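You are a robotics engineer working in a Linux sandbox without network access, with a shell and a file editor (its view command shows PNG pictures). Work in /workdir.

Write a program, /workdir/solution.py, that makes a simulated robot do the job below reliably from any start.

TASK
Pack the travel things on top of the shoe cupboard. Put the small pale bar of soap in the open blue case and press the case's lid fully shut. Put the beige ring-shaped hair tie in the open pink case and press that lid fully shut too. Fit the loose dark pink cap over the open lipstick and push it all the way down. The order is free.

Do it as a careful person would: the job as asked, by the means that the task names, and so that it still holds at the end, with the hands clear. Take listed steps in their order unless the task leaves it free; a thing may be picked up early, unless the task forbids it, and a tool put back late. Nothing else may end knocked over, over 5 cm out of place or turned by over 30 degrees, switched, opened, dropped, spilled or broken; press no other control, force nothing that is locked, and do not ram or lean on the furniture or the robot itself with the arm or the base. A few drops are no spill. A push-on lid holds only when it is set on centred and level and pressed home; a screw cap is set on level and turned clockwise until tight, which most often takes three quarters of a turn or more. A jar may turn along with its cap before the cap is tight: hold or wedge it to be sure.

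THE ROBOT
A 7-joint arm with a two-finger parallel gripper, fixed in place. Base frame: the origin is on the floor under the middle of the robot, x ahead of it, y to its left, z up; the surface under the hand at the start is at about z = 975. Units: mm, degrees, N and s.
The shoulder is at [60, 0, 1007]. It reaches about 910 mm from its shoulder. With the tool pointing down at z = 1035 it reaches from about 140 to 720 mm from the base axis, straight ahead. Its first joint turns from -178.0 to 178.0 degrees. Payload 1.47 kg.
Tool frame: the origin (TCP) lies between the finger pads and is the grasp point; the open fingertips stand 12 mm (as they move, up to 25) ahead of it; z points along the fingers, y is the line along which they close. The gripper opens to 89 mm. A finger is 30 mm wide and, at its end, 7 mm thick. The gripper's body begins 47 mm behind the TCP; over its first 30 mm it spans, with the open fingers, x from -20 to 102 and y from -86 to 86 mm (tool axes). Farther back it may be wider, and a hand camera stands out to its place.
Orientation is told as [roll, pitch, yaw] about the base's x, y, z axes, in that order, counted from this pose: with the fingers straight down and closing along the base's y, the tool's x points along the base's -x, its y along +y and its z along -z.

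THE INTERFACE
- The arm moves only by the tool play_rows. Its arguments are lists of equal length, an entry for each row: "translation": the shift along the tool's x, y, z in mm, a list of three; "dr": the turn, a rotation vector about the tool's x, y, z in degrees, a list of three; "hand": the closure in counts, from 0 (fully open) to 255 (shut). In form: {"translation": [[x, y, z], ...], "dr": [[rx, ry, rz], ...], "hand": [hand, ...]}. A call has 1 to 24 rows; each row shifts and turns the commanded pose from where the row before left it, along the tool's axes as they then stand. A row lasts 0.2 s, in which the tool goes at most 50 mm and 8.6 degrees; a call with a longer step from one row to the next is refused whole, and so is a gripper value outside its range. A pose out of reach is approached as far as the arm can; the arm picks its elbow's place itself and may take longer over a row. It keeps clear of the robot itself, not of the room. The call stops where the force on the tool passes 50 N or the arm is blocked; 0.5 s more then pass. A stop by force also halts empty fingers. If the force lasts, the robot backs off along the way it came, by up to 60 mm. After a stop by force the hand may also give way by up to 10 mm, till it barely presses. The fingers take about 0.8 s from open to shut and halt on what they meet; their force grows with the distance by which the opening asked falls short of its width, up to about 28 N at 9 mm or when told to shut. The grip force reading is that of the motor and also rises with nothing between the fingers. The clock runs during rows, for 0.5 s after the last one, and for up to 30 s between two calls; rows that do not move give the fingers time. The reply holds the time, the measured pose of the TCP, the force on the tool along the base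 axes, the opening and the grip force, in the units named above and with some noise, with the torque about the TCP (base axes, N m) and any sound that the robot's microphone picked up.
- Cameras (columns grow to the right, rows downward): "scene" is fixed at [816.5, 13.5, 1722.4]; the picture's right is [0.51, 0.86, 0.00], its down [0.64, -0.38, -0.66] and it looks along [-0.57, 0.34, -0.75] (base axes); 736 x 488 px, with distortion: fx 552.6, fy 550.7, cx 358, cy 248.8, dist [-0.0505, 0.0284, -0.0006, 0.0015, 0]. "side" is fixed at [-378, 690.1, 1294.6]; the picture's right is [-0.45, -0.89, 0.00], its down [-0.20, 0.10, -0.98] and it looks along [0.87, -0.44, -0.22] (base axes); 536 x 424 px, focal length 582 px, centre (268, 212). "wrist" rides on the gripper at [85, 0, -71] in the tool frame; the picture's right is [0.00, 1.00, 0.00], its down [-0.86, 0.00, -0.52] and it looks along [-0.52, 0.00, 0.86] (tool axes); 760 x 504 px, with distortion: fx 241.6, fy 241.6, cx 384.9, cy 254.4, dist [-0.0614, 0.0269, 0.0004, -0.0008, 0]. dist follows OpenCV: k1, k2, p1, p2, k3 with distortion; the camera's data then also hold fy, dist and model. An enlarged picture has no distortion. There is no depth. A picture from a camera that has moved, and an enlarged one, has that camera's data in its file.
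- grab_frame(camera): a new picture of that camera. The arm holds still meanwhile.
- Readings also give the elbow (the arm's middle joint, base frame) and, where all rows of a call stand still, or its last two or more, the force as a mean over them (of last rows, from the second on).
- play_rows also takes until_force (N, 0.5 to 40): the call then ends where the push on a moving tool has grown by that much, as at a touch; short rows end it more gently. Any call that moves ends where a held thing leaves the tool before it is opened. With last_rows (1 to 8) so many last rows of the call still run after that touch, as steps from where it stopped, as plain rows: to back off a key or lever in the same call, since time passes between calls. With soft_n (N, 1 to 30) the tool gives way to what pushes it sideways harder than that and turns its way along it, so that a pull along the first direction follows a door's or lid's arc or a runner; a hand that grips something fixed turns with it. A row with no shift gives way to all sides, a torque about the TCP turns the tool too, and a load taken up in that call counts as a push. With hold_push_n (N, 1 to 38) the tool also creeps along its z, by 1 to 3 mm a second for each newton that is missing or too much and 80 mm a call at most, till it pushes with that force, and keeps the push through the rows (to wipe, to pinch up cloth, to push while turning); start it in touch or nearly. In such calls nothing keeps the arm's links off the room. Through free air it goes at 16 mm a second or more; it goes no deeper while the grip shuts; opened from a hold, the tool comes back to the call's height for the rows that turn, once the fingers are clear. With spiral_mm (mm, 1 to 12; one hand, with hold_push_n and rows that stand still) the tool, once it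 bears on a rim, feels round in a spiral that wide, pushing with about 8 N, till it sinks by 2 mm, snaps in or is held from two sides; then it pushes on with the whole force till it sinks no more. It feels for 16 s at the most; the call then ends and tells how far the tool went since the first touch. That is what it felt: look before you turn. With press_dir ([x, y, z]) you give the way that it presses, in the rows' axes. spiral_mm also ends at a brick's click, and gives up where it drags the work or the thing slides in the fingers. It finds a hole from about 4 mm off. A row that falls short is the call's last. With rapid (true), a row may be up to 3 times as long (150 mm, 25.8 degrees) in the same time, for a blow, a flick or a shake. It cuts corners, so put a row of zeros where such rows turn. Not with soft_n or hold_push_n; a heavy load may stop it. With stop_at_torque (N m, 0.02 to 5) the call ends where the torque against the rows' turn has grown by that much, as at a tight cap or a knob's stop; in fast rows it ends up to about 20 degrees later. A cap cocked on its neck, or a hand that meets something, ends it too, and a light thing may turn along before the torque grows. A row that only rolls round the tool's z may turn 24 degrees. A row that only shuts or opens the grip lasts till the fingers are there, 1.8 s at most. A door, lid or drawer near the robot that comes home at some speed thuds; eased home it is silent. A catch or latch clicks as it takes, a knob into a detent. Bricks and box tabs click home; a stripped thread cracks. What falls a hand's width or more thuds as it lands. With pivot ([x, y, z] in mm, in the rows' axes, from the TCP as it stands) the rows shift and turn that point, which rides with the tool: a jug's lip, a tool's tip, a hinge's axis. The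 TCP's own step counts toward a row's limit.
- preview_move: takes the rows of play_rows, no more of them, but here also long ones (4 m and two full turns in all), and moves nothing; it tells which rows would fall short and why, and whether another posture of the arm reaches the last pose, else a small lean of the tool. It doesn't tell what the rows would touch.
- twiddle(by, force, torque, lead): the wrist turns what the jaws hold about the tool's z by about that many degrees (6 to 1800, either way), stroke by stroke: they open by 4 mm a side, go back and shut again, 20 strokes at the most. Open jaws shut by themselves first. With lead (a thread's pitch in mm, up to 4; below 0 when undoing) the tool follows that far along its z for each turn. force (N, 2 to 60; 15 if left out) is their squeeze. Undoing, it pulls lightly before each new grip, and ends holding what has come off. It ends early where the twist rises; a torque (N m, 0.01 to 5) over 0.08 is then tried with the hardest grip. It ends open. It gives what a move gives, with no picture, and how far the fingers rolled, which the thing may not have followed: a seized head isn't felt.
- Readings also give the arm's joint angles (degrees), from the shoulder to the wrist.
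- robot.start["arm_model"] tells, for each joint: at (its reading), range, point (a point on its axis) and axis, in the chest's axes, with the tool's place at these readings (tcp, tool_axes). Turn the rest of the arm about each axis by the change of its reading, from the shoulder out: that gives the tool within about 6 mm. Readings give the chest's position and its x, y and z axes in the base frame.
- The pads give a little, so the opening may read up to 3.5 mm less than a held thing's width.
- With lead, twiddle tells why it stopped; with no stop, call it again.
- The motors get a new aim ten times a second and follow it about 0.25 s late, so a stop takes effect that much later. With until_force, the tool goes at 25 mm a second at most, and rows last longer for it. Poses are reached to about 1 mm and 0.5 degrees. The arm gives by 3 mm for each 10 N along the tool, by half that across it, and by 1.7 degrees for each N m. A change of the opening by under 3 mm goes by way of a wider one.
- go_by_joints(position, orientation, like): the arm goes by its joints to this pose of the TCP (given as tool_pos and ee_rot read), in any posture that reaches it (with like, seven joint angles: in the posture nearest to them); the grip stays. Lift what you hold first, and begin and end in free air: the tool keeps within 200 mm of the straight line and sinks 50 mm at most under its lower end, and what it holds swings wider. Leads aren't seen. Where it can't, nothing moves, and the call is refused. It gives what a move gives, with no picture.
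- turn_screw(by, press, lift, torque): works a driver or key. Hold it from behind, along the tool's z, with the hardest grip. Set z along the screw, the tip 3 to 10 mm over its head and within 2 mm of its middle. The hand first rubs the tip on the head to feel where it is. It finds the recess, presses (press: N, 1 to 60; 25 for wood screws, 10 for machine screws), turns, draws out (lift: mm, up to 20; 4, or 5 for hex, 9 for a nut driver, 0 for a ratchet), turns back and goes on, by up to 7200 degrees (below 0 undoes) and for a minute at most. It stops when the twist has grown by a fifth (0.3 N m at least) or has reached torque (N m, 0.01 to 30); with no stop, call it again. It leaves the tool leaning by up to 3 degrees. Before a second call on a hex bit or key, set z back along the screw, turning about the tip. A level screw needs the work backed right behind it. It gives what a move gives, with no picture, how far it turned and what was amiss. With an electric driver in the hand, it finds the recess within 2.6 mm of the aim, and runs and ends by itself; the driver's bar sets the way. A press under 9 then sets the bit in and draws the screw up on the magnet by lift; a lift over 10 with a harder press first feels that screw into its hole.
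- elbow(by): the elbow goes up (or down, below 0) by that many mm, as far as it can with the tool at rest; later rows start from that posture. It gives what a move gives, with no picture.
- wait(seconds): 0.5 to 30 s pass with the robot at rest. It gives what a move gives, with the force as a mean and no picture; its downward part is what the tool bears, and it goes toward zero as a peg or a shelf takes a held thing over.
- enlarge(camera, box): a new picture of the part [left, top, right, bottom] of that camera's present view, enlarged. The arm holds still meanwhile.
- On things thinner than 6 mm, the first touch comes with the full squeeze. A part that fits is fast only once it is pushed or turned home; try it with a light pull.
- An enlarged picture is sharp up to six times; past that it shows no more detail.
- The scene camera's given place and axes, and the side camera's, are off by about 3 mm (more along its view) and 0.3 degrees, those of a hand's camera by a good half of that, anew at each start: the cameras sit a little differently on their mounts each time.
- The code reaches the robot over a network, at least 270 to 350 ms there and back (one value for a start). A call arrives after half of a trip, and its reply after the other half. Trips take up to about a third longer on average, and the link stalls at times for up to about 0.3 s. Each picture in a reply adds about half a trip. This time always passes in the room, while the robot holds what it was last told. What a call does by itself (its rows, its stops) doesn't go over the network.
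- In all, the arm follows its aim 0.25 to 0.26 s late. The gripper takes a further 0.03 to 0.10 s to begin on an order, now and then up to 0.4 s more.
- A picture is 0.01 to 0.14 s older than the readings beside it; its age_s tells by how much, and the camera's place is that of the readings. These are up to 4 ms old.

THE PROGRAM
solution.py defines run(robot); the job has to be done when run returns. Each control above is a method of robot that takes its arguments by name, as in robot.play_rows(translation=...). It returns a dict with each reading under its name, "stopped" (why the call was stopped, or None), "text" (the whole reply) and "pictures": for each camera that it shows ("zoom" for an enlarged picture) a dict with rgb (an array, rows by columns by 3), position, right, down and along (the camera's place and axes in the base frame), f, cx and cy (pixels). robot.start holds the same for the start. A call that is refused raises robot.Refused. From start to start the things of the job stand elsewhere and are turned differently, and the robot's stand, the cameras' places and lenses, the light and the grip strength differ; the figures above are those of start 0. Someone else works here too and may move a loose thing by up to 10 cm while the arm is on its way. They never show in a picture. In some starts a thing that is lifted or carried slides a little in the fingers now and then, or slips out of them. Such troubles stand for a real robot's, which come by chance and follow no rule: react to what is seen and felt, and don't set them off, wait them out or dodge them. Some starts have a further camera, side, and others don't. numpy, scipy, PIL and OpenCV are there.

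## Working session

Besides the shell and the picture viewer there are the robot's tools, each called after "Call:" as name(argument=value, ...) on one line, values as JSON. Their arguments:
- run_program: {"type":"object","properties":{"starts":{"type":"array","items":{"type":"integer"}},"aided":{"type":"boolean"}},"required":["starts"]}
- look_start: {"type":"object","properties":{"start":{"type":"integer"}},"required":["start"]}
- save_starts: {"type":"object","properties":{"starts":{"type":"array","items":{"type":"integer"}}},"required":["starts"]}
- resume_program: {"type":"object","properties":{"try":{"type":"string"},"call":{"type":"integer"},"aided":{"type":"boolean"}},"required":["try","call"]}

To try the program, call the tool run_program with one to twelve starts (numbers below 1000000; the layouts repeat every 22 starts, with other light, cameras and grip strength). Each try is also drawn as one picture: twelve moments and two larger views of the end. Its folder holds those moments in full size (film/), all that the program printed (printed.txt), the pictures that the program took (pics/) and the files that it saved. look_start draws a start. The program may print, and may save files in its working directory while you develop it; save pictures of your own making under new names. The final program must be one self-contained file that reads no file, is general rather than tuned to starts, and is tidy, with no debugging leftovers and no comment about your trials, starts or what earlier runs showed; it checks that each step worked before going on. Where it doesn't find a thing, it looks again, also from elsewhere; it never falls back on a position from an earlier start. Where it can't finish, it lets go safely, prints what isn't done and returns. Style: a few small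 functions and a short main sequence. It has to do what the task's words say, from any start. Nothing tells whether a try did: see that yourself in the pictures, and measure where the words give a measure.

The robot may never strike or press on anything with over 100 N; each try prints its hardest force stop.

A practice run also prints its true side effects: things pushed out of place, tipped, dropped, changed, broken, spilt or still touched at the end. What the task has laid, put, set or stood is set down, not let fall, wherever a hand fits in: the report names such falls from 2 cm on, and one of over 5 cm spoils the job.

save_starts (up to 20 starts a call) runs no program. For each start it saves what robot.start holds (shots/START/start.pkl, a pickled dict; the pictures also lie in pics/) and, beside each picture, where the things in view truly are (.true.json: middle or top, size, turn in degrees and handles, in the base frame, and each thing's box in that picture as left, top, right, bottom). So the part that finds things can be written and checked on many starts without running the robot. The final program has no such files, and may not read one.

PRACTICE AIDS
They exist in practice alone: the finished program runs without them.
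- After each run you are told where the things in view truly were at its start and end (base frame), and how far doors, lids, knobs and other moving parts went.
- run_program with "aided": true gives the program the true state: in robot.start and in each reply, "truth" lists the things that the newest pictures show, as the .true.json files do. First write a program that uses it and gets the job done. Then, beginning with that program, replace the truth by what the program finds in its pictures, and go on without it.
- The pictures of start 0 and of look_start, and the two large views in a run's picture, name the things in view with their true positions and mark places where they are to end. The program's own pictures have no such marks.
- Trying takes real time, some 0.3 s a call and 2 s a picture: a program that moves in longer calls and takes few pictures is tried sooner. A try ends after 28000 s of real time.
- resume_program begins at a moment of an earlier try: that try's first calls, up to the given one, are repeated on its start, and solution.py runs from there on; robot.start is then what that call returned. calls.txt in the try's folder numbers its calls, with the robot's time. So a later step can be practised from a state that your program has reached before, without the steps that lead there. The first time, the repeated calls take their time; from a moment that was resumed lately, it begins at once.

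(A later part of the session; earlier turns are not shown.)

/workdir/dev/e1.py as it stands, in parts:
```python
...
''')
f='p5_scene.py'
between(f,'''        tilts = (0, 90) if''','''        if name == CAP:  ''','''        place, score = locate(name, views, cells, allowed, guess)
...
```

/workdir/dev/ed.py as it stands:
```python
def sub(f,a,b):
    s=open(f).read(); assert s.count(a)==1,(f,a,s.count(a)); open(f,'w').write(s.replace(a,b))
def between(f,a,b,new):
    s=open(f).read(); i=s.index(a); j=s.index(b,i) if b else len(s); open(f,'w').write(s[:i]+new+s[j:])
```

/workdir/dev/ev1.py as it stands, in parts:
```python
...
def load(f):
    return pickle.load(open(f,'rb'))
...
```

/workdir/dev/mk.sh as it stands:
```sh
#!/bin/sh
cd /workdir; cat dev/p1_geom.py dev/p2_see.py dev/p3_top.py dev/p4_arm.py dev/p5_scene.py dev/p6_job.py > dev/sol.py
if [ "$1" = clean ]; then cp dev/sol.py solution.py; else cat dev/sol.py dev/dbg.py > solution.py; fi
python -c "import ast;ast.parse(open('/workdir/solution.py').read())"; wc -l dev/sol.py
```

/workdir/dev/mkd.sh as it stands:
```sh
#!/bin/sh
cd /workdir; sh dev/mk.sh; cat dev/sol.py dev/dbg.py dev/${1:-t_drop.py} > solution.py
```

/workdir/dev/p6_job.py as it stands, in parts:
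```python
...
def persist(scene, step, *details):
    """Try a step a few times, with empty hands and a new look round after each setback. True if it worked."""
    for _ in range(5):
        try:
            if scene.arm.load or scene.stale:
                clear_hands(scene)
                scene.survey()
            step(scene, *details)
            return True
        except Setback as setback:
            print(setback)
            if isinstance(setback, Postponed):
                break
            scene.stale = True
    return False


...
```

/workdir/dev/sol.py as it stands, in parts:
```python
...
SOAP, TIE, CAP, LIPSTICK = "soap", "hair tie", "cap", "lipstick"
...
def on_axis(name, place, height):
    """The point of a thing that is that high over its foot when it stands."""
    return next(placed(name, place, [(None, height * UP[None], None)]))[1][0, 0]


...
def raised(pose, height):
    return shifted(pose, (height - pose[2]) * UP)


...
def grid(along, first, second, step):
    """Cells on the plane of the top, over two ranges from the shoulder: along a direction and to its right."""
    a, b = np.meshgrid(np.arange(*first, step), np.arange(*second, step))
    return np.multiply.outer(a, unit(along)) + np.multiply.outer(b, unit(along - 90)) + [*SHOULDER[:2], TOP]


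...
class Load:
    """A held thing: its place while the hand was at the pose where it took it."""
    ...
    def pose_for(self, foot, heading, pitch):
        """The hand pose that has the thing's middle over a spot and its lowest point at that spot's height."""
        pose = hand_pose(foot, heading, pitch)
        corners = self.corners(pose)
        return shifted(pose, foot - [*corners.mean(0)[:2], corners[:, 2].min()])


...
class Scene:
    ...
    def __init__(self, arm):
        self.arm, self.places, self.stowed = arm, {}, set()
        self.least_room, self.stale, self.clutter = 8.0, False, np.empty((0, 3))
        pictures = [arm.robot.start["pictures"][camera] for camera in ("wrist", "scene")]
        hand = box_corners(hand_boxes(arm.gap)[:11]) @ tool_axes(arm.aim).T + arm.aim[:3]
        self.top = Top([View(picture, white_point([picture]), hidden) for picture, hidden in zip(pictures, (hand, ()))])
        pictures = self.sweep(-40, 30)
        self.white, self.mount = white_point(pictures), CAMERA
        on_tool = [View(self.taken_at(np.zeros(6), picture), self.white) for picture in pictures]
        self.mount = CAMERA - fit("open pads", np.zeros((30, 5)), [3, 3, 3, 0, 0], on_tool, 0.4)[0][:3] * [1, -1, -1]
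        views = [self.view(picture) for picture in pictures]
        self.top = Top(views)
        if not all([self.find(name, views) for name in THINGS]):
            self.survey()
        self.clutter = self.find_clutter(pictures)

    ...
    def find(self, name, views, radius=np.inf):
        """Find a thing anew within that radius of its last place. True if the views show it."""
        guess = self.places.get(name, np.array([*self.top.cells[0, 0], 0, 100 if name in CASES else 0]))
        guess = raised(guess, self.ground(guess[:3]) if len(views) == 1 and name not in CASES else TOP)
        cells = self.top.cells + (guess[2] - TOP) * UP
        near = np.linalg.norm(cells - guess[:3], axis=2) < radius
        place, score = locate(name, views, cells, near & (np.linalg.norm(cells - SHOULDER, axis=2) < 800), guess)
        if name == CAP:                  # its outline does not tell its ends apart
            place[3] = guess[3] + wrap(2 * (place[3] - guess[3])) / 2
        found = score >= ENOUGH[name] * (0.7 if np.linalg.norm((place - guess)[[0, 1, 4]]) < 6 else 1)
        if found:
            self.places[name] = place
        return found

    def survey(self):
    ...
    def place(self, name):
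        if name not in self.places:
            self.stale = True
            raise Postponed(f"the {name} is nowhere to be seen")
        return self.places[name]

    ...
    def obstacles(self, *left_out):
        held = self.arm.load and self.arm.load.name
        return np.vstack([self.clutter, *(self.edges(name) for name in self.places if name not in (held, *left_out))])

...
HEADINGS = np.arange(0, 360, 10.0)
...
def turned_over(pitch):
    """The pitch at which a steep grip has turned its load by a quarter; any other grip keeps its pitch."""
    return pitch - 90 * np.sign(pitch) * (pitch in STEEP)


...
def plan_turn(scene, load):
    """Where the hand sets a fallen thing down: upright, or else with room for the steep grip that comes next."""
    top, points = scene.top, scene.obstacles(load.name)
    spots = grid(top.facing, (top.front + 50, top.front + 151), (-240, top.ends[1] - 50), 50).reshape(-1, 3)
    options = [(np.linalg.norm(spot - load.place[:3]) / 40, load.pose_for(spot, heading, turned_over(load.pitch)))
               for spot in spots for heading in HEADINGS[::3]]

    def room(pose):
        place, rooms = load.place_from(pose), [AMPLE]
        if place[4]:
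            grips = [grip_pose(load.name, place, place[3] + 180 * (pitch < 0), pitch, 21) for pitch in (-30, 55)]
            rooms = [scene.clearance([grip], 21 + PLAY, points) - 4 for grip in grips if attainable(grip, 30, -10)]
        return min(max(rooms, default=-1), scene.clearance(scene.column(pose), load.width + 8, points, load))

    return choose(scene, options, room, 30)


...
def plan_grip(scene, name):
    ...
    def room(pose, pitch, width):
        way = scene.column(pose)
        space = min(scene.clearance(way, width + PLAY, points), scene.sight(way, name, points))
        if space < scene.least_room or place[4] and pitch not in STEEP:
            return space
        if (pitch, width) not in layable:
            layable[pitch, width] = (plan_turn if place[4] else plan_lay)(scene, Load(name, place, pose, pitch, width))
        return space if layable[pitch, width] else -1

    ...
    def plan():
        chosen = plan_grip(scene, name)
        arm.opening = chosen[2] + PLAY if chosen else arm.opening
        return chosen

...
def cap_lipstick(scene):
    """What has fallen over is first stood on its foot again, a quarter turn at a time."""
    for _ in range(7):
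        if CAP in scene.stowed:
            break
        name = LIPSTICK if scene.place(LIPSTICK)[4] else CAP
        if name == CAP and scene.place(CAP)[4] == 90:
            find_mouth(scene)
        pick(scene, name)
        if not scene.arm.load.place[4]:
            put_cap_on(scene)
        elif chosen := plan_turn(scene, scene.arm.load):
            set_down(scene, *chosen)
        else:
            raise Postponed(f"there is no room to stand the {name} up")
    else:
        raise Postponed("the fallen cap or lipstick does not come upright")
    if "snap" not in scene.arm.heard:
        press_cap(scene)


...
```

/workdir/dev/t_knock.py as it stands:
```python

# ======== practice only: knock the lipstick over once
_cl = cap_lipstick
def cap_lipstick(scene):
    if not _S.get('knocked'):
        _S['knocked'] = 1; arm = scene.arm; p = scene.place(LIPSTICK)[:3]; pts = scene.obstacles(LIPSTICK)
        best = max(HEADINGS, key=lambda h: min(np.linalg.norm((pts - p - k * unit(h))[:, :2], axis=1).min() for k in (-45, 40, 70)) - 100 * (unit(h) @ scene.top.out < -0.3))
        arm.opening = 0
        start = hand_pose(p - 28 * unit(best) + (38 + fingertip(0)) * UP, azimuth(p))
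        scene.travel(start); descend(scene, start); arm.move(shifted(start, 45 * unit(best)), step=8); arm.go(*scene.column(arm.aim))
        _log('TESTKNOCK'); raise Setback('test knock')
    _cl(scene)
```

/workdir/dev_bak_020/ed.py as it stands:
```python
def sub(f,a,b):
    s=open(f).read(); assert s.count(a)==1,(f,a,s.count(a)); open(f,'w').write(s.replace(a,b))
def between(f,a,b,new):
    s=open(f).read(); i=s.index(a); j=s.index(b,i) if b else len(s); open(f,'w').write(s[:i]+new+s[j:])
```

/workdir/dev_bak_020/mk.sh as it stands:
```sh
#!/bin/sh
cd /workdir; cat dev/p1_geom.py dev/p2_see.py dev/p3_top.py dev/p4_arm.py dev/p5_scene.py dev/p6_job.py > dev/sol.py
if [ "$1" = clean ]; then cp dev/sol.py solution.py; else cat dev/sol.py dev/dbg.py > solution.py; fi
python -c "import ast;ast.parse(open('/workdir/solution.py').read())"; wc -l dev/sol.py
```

Call:
run_program(starts=[9,12,15], aided=true)

```text
start 9: the program ran to its end; ended at 242 s after 120 calls; force stops 0; side effects: none; picture: runs/024_start9/film.png
truly, at the start (base frame, mm): guest soap middle [358.0, 237.0, 984.0], turned -120.0 degrees; travel soap case top [456.0, 175.0, 978.0], turned 120.0 degrees; travel soap case lid middle [421.0, 155.0, 1047.0], turned to 100.0 degrees (shut 0.0, open 140.0); hair tie middle [390.0, 525.0, 978.0], turned -142.0 degrees; travel soap case top [244.0, 398.0, 978.0], turned 11.0 degrees; travel soap case lid middle [236.0, 438.0, 1047.0], turned to 100.0 degrees (shut 0.0, open 140.0); lipstick middle [397.0, 392.0, 1008.0], turned 142.0 degrees; travel soap case middle [244.0, 398.0, 993.0], turned 11.0 degrees; lipstick cap middle [409.0, 468.0, 996.0], turned -135.0 degrees; travel soap case middle [456.0, 175.0, 993.0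], turned 120.0 degrees; leather shoe middle [175.0, 617.0, 1009.0], turned 45.0 degrees
truly, at the end (base frame, mm): guest soap middle [456.0, 175.0, 988.0], turned 119.0 degrees; travel soap case top [456.0, 175.0, 978.0], turned 120.0 degrees; travel soap case lid middle [457.0, 175.0, 1014.0], turned to -0.0 degrees (shut 0.0, open 140.0); hair tie middle [244.0, 398.0, 982.0], turned -140.0 degrees; travel soap case top [244.0, 397.0, 978.0], turned 11.0 degrees; travel soap case lid middle [244.0, 397.0, 1014.0], turned to -0.0 degrees (shut 0.0, open 140.0); lipstick middle [425.0, 373.0, 1008.0], turned 141.0 degrees; lipstick cap middle [425.0, 373.0, 1026.0], turned -144.0 degrees; travel soap case middle [244.0, 397.0, 993.0], turned 11.0 degrees; travel soap case middle [456.0, 175.0, 993.0], turned 120.0 degrees; leather shoe middle [175.0, 617.0, 1009.0], turned 45.0 degrees
truly, parts that move: travel soap case lid turns from 0 (shut) to 140 (open) degrees: 100 at the start, -0 to 100 on the way, -0 at the end; travel soap case lid turns from 0 (shut) to 140 (open) degrees: 100 at the start, 100 to 100 on the way, 100 at the end; travel soap case lid turns from 0 (shut) to 140 (open) degrees: 100 at the start, 100 to 100 on the way, 100 at the end; travel soap case lid turns from 0 (shut) to 140 (open) degrees: 10.9 at the start, 10.9 to 10.9 on the way, 10.9 at the end; travel soap case lid turns from 0 (shut) to 140 (open) degrees: -0 at the start, -0 to -0 on the way, -0 at the end
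test knock

start 12: the program ran to its end; ended at 318 s after 156 calls; force stops 0; side effects: bench lipstick was pushed out of place; picture: runs/024_start12/film.png
truly, at the start (base frame, mm): guest soap middle [711.0, 284.0, 984.0], turned 96.0 degrees; travel soap case top [535.0, 192.0, 978.0], turned -171.0 degrees; travel soap case lid middle [541.0, 152.0, 1047.0], turned to 100.0 degrees (shut 0.0, open 140.0); hair tie middle [428.0, 508.0, 978.0], turned -2.0 degrees; travel soap case top [389.0, 320.0, 978.0], turned -10.0 degrees; travel soap case lid middle [396.0, 360.0, 1047.0], turned to 100.0 degrees (shut 0.0, open 140.0); lipstick middle [493.0, 437.0, 1008.0], turned 43.0 degrees; travel soap case middle [389.0, 320.0, 993.0], turned -10.0 degrees; travel soap case middle [535.0, 192.0, 993.0], turned -171.0 degrees
truly, at the end (base frame, mm): guest soap middle [537.0, 188.0, 988.0], turned 9.0 degrees; travel soap case top [535.0, 193.0, 978.0], turned -171.0 degrees; travel soap case lid middle [535.0, 193.0, 1014.0], turned to -0.0 degrees (shut 0.0, open 140.0); hair tie middle [388.0, 317.0, 982.0], turned -83.0 degrees; travel soap case top [389.0, 318.0, 978.0], turned -10.0 degrees; travel soap case lid middle [389.0, 318.0, 1014.0], turned to -0.0 degrees (shut 0.0, open 140.0); lipstick middle [453.0, 239.0, 1008.0], turned 33.0 degrees; lipstick cap middle [453.0, 239.0, 1026.0], turned -136.0 degrees; travel soap case middle [535.0, 193.0, 993.0], turned -171.0 degrees; travel soap case middle [389.0, 318.0, 993.0], turned -10.0 degrees; leather shoe middle [320.0, 543.0, 1009.0], turned 45.0 degrees
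truly, parts that move: travel soap case lid turns from 0 (shut) to 140 (open) degrees: 100 at the start, -0 to 100 on the way, -0 at the end; travel soap case lid turns from 0 (shut) to 140 (open) degrees: 100 at the start, 100 to 100 on the way, 100 at the end; travel soap case lid turns from 0 (shut) to 140 (open) degrees: 12.8 at the start, -0 to 12.8 on the way, -0 at the end
test knock

start 15: the program ran to its end; ended at 237 s after 121 calls; force stops 0; side effects: none; picture: runs/024_start15/film.png
truly, at the start (base frame, mm): guest soap middle [602.0, 324.0, 984.0], turned 2.0 degrees; travel soap case top [463.0, 262.0, 978.0], turned -128.0 degrees; travel soap case lid middle [495.0, 237.0, 1047.0], turned to 100.0 degrees (shut 0.0, open 140.0); hair tie middle [550.0, 437.0, 978.0], turned -5.0 degrees; travel soap case top [368.0, 339.0, 978.0], turned -177.0 degrees; travel soap case lid middle [370.0, 299.0, 1047.0], turned to 100.0 degrees (shut 0.0, open 140.0); lipstick middle [279.0, 455.0, 1008.0], turned -178.0 degrees; travel soap case middle [368.0, 339.0, 993.0], turned -177.0 degrees; travel soap case middle [463.0, 262.0, 993.0], turned -128.0 degrees; lipstick cap middle [428.0, 442.0, 996.0], turned -135.0 degrees; leather shoe middle [194.0, 591.0, 1009.0], turned 45.0 degrees
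truly, at the end (base frame, mm): guest soap middle [464.0, 262.0, 988.0], turned 42.0 degrees; travel soap case top [463.0, 262.0, 978.0], turned -128.0 degrees; travel soap case lid middle [462.0, 263.0, 1014.0], turned to -0.0 degrees (shut 0.0, open 140.0); hair tie middle [368.0, 342.0, 982.0], turned -51.0 degrees; travel soap case top [368.0, 342.0, 978.0], turned -177.0 degrees; travel soap case lid middle [368.0, 342.0, 1014.0], turned to -0.0 degrees (shut 0.0, open 140.0); lipstick middle [308.0, 482.0, 1008.0], turned 169.0 degrees; lipstick cap middle [308.0, 482.0, 1026.0], turned -136.0 degrees; leather shoe middle [194.0, 591.0, 1009.0], turned 45.0 degrees; travel soap case middle [368.0, 342.0, 993.0], turned -177.0 degrees; travel soap case middle [463.0, 262.0, 993.0], turned -128.0 degrees; canvas shoe middle [74.0, 711.0, 1009.0], turned 45.0 degrees
truly, parts that move: travel soap case lid turns from 0 (shut) to 140 (open) degrees: 100 at the start, -0 to 100 on the way, -0 at the end; travel soap case lid turns from 0 (shut) to 140 (open) degrees: 100 at the start, 100 to 100 on the way, 100 at the end; travel soap case lid turns from 0 (shut) to 140 (open) degrees: -0 at the start, -0 to -0 on the way, -0 at the end; travel soap case lid turns from 0 (shut) to 140 (open) degrees: 11 at the start, 11 to 11 on the way, 11 at the end; travel soap case lid turns from 0 (shut) to 140 (open) degrees: -0 at the start, -0 to -0 on the way, -0 at the end
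test knock
```

```bash
cd /workdir/dev; grep -E "== |plan |TRUTH lip" ../runs/024_start12/log.txt | sed -n '/cap_lipstick/,$p' | cut -c1-150 | head -20; cat > /tmp/e.py <<'EOF'
from ed import *
f='p6_job.py'
sub(f,'''    top, points = scene.top, scene.obstacles(load.name)
    spots = grid(top.facing, (top.front + 50, top.front + 151), (-240, top.ends[1] - 50), 50).reshape(-1, 3)
    options = [(np.linalg.norm(spot - load.place[:3]) / 40, load.pose_for(spot, heading, turned_over(load.pitch)))
               for spot in spots for heading in HEADINGS[::3]]
''','''    top, points = scene.top, scene.obstacles(load.name)
    foot = raised(on_axis(load.name, load.place, 0), load.place[2])
    spots = grid(top.facing, (top.front + 50, top.front + 151), (-240, top.ends[1] - 50), 50).reshape(-1, 3)
    options = [(np.linalg.norm(spot - foot) / 40, load.pose_for(spot, heading, turned_over(load.pitch)))
               for spot in (*spots, *[foot] * (load.name == LIPSTICK)) for heading in HEADINGS[::3]]
''')
EOF
python -m pyflakes sol.py 2>&1 | head; python - <<'EOF'
import re
s=open('/workdir/dev/sol.py').read()
names=re.findall(r'^(?:def|class) (\w+)|^    def (\w+)|^([A-Z_, ]+) =',s,re.M)
for t in names:
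    for n in re.split(r'[, ]+',''.join(t).strip()):
        if n and len(re.findall(r'\b'+n+r'\b',s))<2: print('unused',n)
print(max(map(len,s.split('\n'))))
EOF
```

```text
 93  187.5 == cap_lipstick
 93  187.5 == pick lipstick
100  201.2 plan lipstick [512.8, 454.8, 1003.6, 42.6, 7.4, 6.8] rel -2.53 10 21
103  207.8 == set_down [504.5, 318.3, 1003.6, -30.0, 8.7, -5.0]
109  225.6 == pick lipstick
112  230.4   TRUTH lipstick [524.0, 466.0, 985.0, -51.0, 90.0] -> [517.0, 310.0, 985.0, -124.0, 90.0]
116  237.7 plan lipstick [509.7, 313.5, 1005.0, -29.7, -30.4, 17.3] rel -64.54 -35 21
119  244.4 == set_down [435.1, 226.9, 1001.9, 30.0, 47.6, 27.5]
126  265.5 == pick cap
129  270.5   TRUTH lipstick [517.0, 310.0, 985.0, -124.0, 90.0] -> [456.0, 239.0, 1008.0, 30.0, 0.0]
133  276.2 plan cap [552.5, 392.7, 1017.0, 30.0, 0.0, 0.0] rel -8.57 0 21
136  282.9 == put_cap_on
143  292.1 plan lipstick [455.7, 237.0, 1047.2, 28.9, 0.0, 0.0] rel -1.98
python3.13: No module named pyflakes
unused run
120
```

```bash
cd /workdir/dev; cat > /tmp/e.py <<'EOF'
from ed import *
f='p6_job.py'
sub(f,'''    top, points = scene.top, scene.obstacles(load.name)
    spots = grid(top.facing, (top.front + 50, top.front + 151), (-240, top.ends[1] - 50), 50).reshape(-1, 3)
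    options = [(np.linalg.norm(spot - load.place[:3]) / 40, load.pose_for(spot, heading, turned_over(load.pitch)))
               for spot in spots for heading in HEADINGS[::3]]
''','''    top, points = scene.top, scene.obstacles(load.name)
    spots = grid(top.facing, (top.front + 50, top.front + 151), (-240, top.ends[1] - 50), 50).reshape(-1, 3)
    spots, near = (spots, load.place[:3]) if load.name == CAP else ([*spots, scene.fell_at], scene.fell_at)
    options = [(np.linalg.norm(spot - near) / 40, load.pose_for(spot, heading, turned_over(load.pitch)))
               for spot in spots for heading in HEADINGS[::3]]
''')
sub(f,'''            layable[pitch, width] = (plan_turn if place[4] else plan_lay)(scene, Load(name, place, pose, pitch, width))
''','''            plan = plan_turn if place[4] or name == LIPSTICK else plan_lay
            layable[pitch, width] = plan(scene, Load(name, place, pose, pitch, width))
''')
sub(f,'''    """What has fallen over is first stood on its foot again, a quarter turn at a time."""
    for _ in range(7):
        if CAP in scene.stowed:
            break
        name = LIPSTICK if scene.place(LIPSTICK)[4] else CAP
''','''    """What has fallen over is first stood up again, a quarter turn at a time; the lipstick goes back to its place."""
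    for _ in range(7):
        if CAP in scene.stowed:
            break
        name = LIPSTICK if scene.lipstick_astray() else CAP
''')
sub(f,'''        if not scene.arm.load.place[4]:
            put_cap_on''','''        if name == CAP and not scene.arm.load.place[4]:
            put_cap_on''')
f='p5_scene.py'
sub(f,"self.arm, self.places, self.stowed = arm, {}, set()","self.arm, self.places, self.stowed, self.fell_at = arm, {}, set(), None")
sub(f,'''        if found:
            self.places[name] = place
        return found
''','''        if found and name == LIPSTICK and place[4] and self.fell_at is None:
            self.fell_at = self.places.get(name, place)[:3]
        if found:
            self.places[name] = place
        return found

    def lipstick_astray(self):
        """Whether the lipstick has fallen over and does not yet stand in its place again."""
        place = self.place(LIPSTICK)
        return self.fell_at is not None and (place[4] or np.linalg.norm(place[:3] - self.fell_at) > 40)
''')
EOF
PYTHONPATH=. python /tmp/e.py; cd ..; sed -i 's/(38 + fingertip(0))/(41 + fingertip(0))/; s/45 \* unit(best)), step=8/45 * unit(best)), step=25/' dev/t_knock.py; sh dev/mkd.sh t_knock.py; awk 'length>120' dev/sol.py
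```

```text
1113 dev/sol.py
```

Call:
run_program(starts=[9,12,15], aided=true)

```text
start 9: the program ran to its end; ended at 282 s after 141 calls; force stops 0; side effects: none; picture: runs/025_start9/film.png
truly, at the start (base frame, mm): guest soap middle [358.0, 237.0, 984.0], turned -120.0 degrees; travel soap case top [456.0, 175.0, 978.0], turned 120.0 degrees; travel soap case lid middle [421.0, 155.0, 1047.0], turned to 100.0 degrees (shut 0.0, open 140.0); hair tie middle [390.0, 525.0, 978.0], turned -142.0 degrees; travel soap case top [244.0, 398.0, 978.0], turned 11.0 degrees; travel soap case lid middle [236.0, 438.0, 1047.0], turned to 100.0 degrees (shut 0.0, open 140.0); lipstick middle [397.0, 392.0, 1008.0], turned 142.0 degrees; travel soap case middle [244.0, 398.0, 993.0], turned 11.0 degrees; lipstick cap middle [409.0, 468.0, 996.0], turned -135.0 degrees; travel soap case middle [456.0, 175.0, 993.0], turned 120.0 degrees; leather shoe middle [175.0, 617.0, 1009.0], turned 45.0 degrees
truly, at the end (base frame, mm): guest soap middle [457.0, 176.0, 988.0], turned 119.0 degrees; travel soap case top [456.0, 175.0, 978.0], turned 120.0 degrees; travel soap case lid middle [456.0, 175.0, 1014.0], turned to -0.0 degrees (shut 0.0, open 140.0); hair tie middle [243.0, 399.0, 982.0], turned -140.0 degrees; travel soap case top [244.0, 398.0, 978.0], turned 11.0 degrees; travel soap case lid middle [244.0, 397.0, 1014.0], turned to -0.0 degrees (shut 0.0, open 140.0); lipstick middle [395.0, 395.0, 1008.0], turned -119.0 degrees; lipstick cap middle [395.0, 395.0, 1026.0], turned -140.0 degrees; travel soap case middle [244.0, 398.0, 993.0], turned 11.0 degrees; travel soap case middle [456.0, 175.0, 993.0], turned 120.0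 degrees; leather shoe middle [175.0, 617.0, 1009.0], turned 45.0 degrees
truly, parts that move: travel soap case lid turns from 0 (shut) to 140 (open) degrees: 100 at the start, -0 to 100 on the way, -0 at the end; travel soap case lid turns from 0 (shut) to 140 (open) degrees: 100 at the start, 100 to 100 on the way, 100 at the end; travel soap case lid turns from 0 (shut) to 140 (open) degrees: 12.2 at the start, -0 to 12.2 on the way, -0 at the end
test knock

start 12: the program ran to its end; ended at 316 s after 157 calls; force stops 0; side effects: none; picture: runs/025_start12/film.png
truly, at the start (base frame, mm): guest soap middle [711.0, 284.0, 984.0], turned 96.0 degrees; travel soap case top [535.0, 192.0, 978.0], turned -171.0 degrees; travel soap case lid middle [541.0, 152.0, 1047.0], turned to 100.0 degrees (shut 0.0, open 140.0); hair tie middle [428.0, 508.0, 978.0], turned -2.0 degrees; travel soap case top [389.0, 320.0, 978.0], turned -10.0 degrees; travel soap case lid middle [396.0, 360.0, 1047.0], turned to 100.0 degrees (shut 0.0, open 140.0); lipstick middle [493.0, 437.0, 1008.0], turned 43.0 degrees; travel soap case middle [389.0, 320.0, 993.0], turned -10.0 degrees; travel soap case middle [535.0, 192.0, 993.0], turned -171.0 degrees
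truly, at the end (base frame, mm): guest soap middle [537.0, 188.0, 988.0], turned 9.0 degrees; travel soap case top [535.0, 193.0, 978.0], turned -171.0 degrees; travel soap case lid middle [535.0, 193.0, 1014.0], turned to -0.0 degrees (shut 0.0, open 140.0); hair tie middle [387.0, 318.0, 982.0], turned -84.0 degrees; travel soap case top [389.0, 319.0, 978.0], turned -11.0 degrees; travel soap case lid middle [389.0, 318.0, 1014.0], turned to -0.0 degrees (shut 0.0, open 140.0); lipstick middle [496.0, 436.0, 1008.0], turned 0.0 degrees; lipstick cap middle [496.0, 436.0, 1026.0], turned -131.0 degrees; travel soap case middle [389.0, 319.0, 993.0], turned -11.0 degrees; leather shoe middle [320.0, 543.0, 1009.0], turned 45.0 degrees; travel soap case middle [535.0, 193.0, 993.0], turned -171.0 degrees; canvas shoe middle [200.0, 663.0, 1009.0], turned 45.0 degrees
truly, parts that move: travel soap case lid turns from 0 (shut) to 140 (open) degrees: 100 at the start, 11.2 to 100 on the way, 11.2 at the end; travel soap case lid turns from 0 (shut) to 140 (open) degrees: 100 at the start, 100 to 100 on the way, 100 at the end; travel soap case lid turns from 0 (shut) to 140 (open) degrees: -0 at the start, -0 to -0 on the way, -0 at the end; travel soap case lid turns from 0 (shut) to 140 (open) degrees: 12.7 at the start, -0 to 12.7 on the way, -0 at the end
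test knock

start 15: the program ran to its end; ended at 334 s after 169 calls; force stops 0; side effects: none; picture: runs/025_start15/film.png
truly, at the start (base frame, mm): guest soap middle [602.0, 324.0, 984.0], turned 2.0 degrees; travel soap case top [463.0, 262.0, 978.0], turned -128.0 degrees; travel soap case lid middle [495.0, 237.0, 1047.0], turned to 100.0 degrees (shut 0.0, open 140.0); hair tie middle [550.0, 437.0, 978.0], turned -5.0 degrees; travel soap case top [368.0, 339.0, 978.0], turned -177.0 degrees; travel soap case lid middle [370.0, 299.0, 1047.0], turned to 100.0 degrees (shut 0.0, open 140.0); lipstick middle [279.0, 455.0, 1008.0], turned -178.0 degrees; travel soap case middle [368.0, 339.0, 993.0], turned -177.0 degrees; travel soap case middle [463.0, 262.0, 993.0], turned -128.0 degrees; lipstick cap middle [428.0, 442.0, 996.0], turned -135.0 degrees; leather shoe middle [194.0, 591.0, 1009.0], turned 45.0 degrees
truly, at the end (base frame, mm): guest soap middle [465.0, 261.0, 988.0], turned 41.0 degrees; travel soap case top [463.0, 263.0, 978.0], turned -128.0 degrees; travel soap case lid middle [463.0, 263.0, 1014.0], turned to -0.0 degrees (shut 0.0, open 140.0); hair tie middle [367.0, 342.0, 982.0], turned -51.0 degrees; travel soap case top [368.0, 341.0, 978.0], turned -177.0 degrees; travel soap case lid middle [368.0, 342.0, 1014.0], turned to -0.0 degrees (shut 0.0, open 140.0); lipstick middle [281.0, 458.0, 1008.0], turned 180.0 degrees; lipstick cap middle [281.0, 458.0, 1026.0], turned -133.0 degrees; travel soap case middle [368.0, 341.0, 993.0], turned -177.0 degrees; leather shoe middle [194.0, 591.0, 1009.0], turned 45.0 degrees; travel soap case middle [463.0, 263.0, 993.0], turned -128.0 degrees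; canvas shoe middle [74.0, 711.0, 1009.0], turned 45.0 degrees
truly, parts that move: travel soap case lid turns from 0 (shut) to 140 (open) degrees: 100 at the start, -0 to 100 on the way, -0 at the end; travel soap case lid turns from 0 (shut) to 140 (open) degrees: 100 at the start, 100 to 100 on the way, 100 at the end; travel soap case lid turns from 0 (shut) to 140 (open) degrees: 11.5 at the start, -0 to 11.5 on the way, -0 at the end
test knock
```

```bash
cd /workdir/dev; cat > /tmp/e.py <<'EOF'
from ed import *
sub('p6_job.py',"        except Setback as setback:\n            print(setback)","        except (Setback, scene.arm.robot.Refused) as setback:\n            print(setback)")
EOF
PYTHONPATH=. python /tmp/e.py; cd ..; sh dev/mk.sh clean; cp solution.py dev/good_026.py; grep -nE "truth|pickle|open\(|_log|TEST" solution.py; awk 'length>120' solution.py; tail -45 solution.py
```

```text
1113 dev/sol.py
    if "snap" not in scene.arm.heard:
        press_cap(scene)


# ---------------------------------------------------------------- the job

def clear_hands(scene):
    """Put back whatever is still held, and rise."""
    if scene.arm.load:
        set_down(scene, scene.arm.load.pose)
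    scene.arm.go(*scene.way_out())


def persist(scene, step, *details):
    """Try a step a few times, with empty hands and a new look round after each setback. True if it worked."""
    for _ in range(5):
        try:
            if scene.arm.load or scene.stale:
                clear_hands(scene)
                scene.survey()
            step(scene, *details)
            return True
        except (Setback, scene.arm.robot.Refused) as setback:
            print(setback)
            if isinstance(setback, Postponed):
                break
            scene.stale = True
    return False


def run(robot):
    todo = {"the soap in the shut blue case": (pack, SOAP, BLUE),
            "the hair tie in the shut pink case": (pack, TIE, PINK),
            "the cap on the lipstick": (cap_lipstick,)}
    try:
        scene = Scene(Arm(robot))
        for scene.least_room in (8, 4, 1.5):
            for goal, step in list(todo.items()):
                if persist(scene, *step):
                    del todo[goal]
        persist(scene, clear_hands)
    except (Setback, robot.Refused) as trouble:
        print(trouble)
    for goal in todo:
        print("not done:", goal)
```

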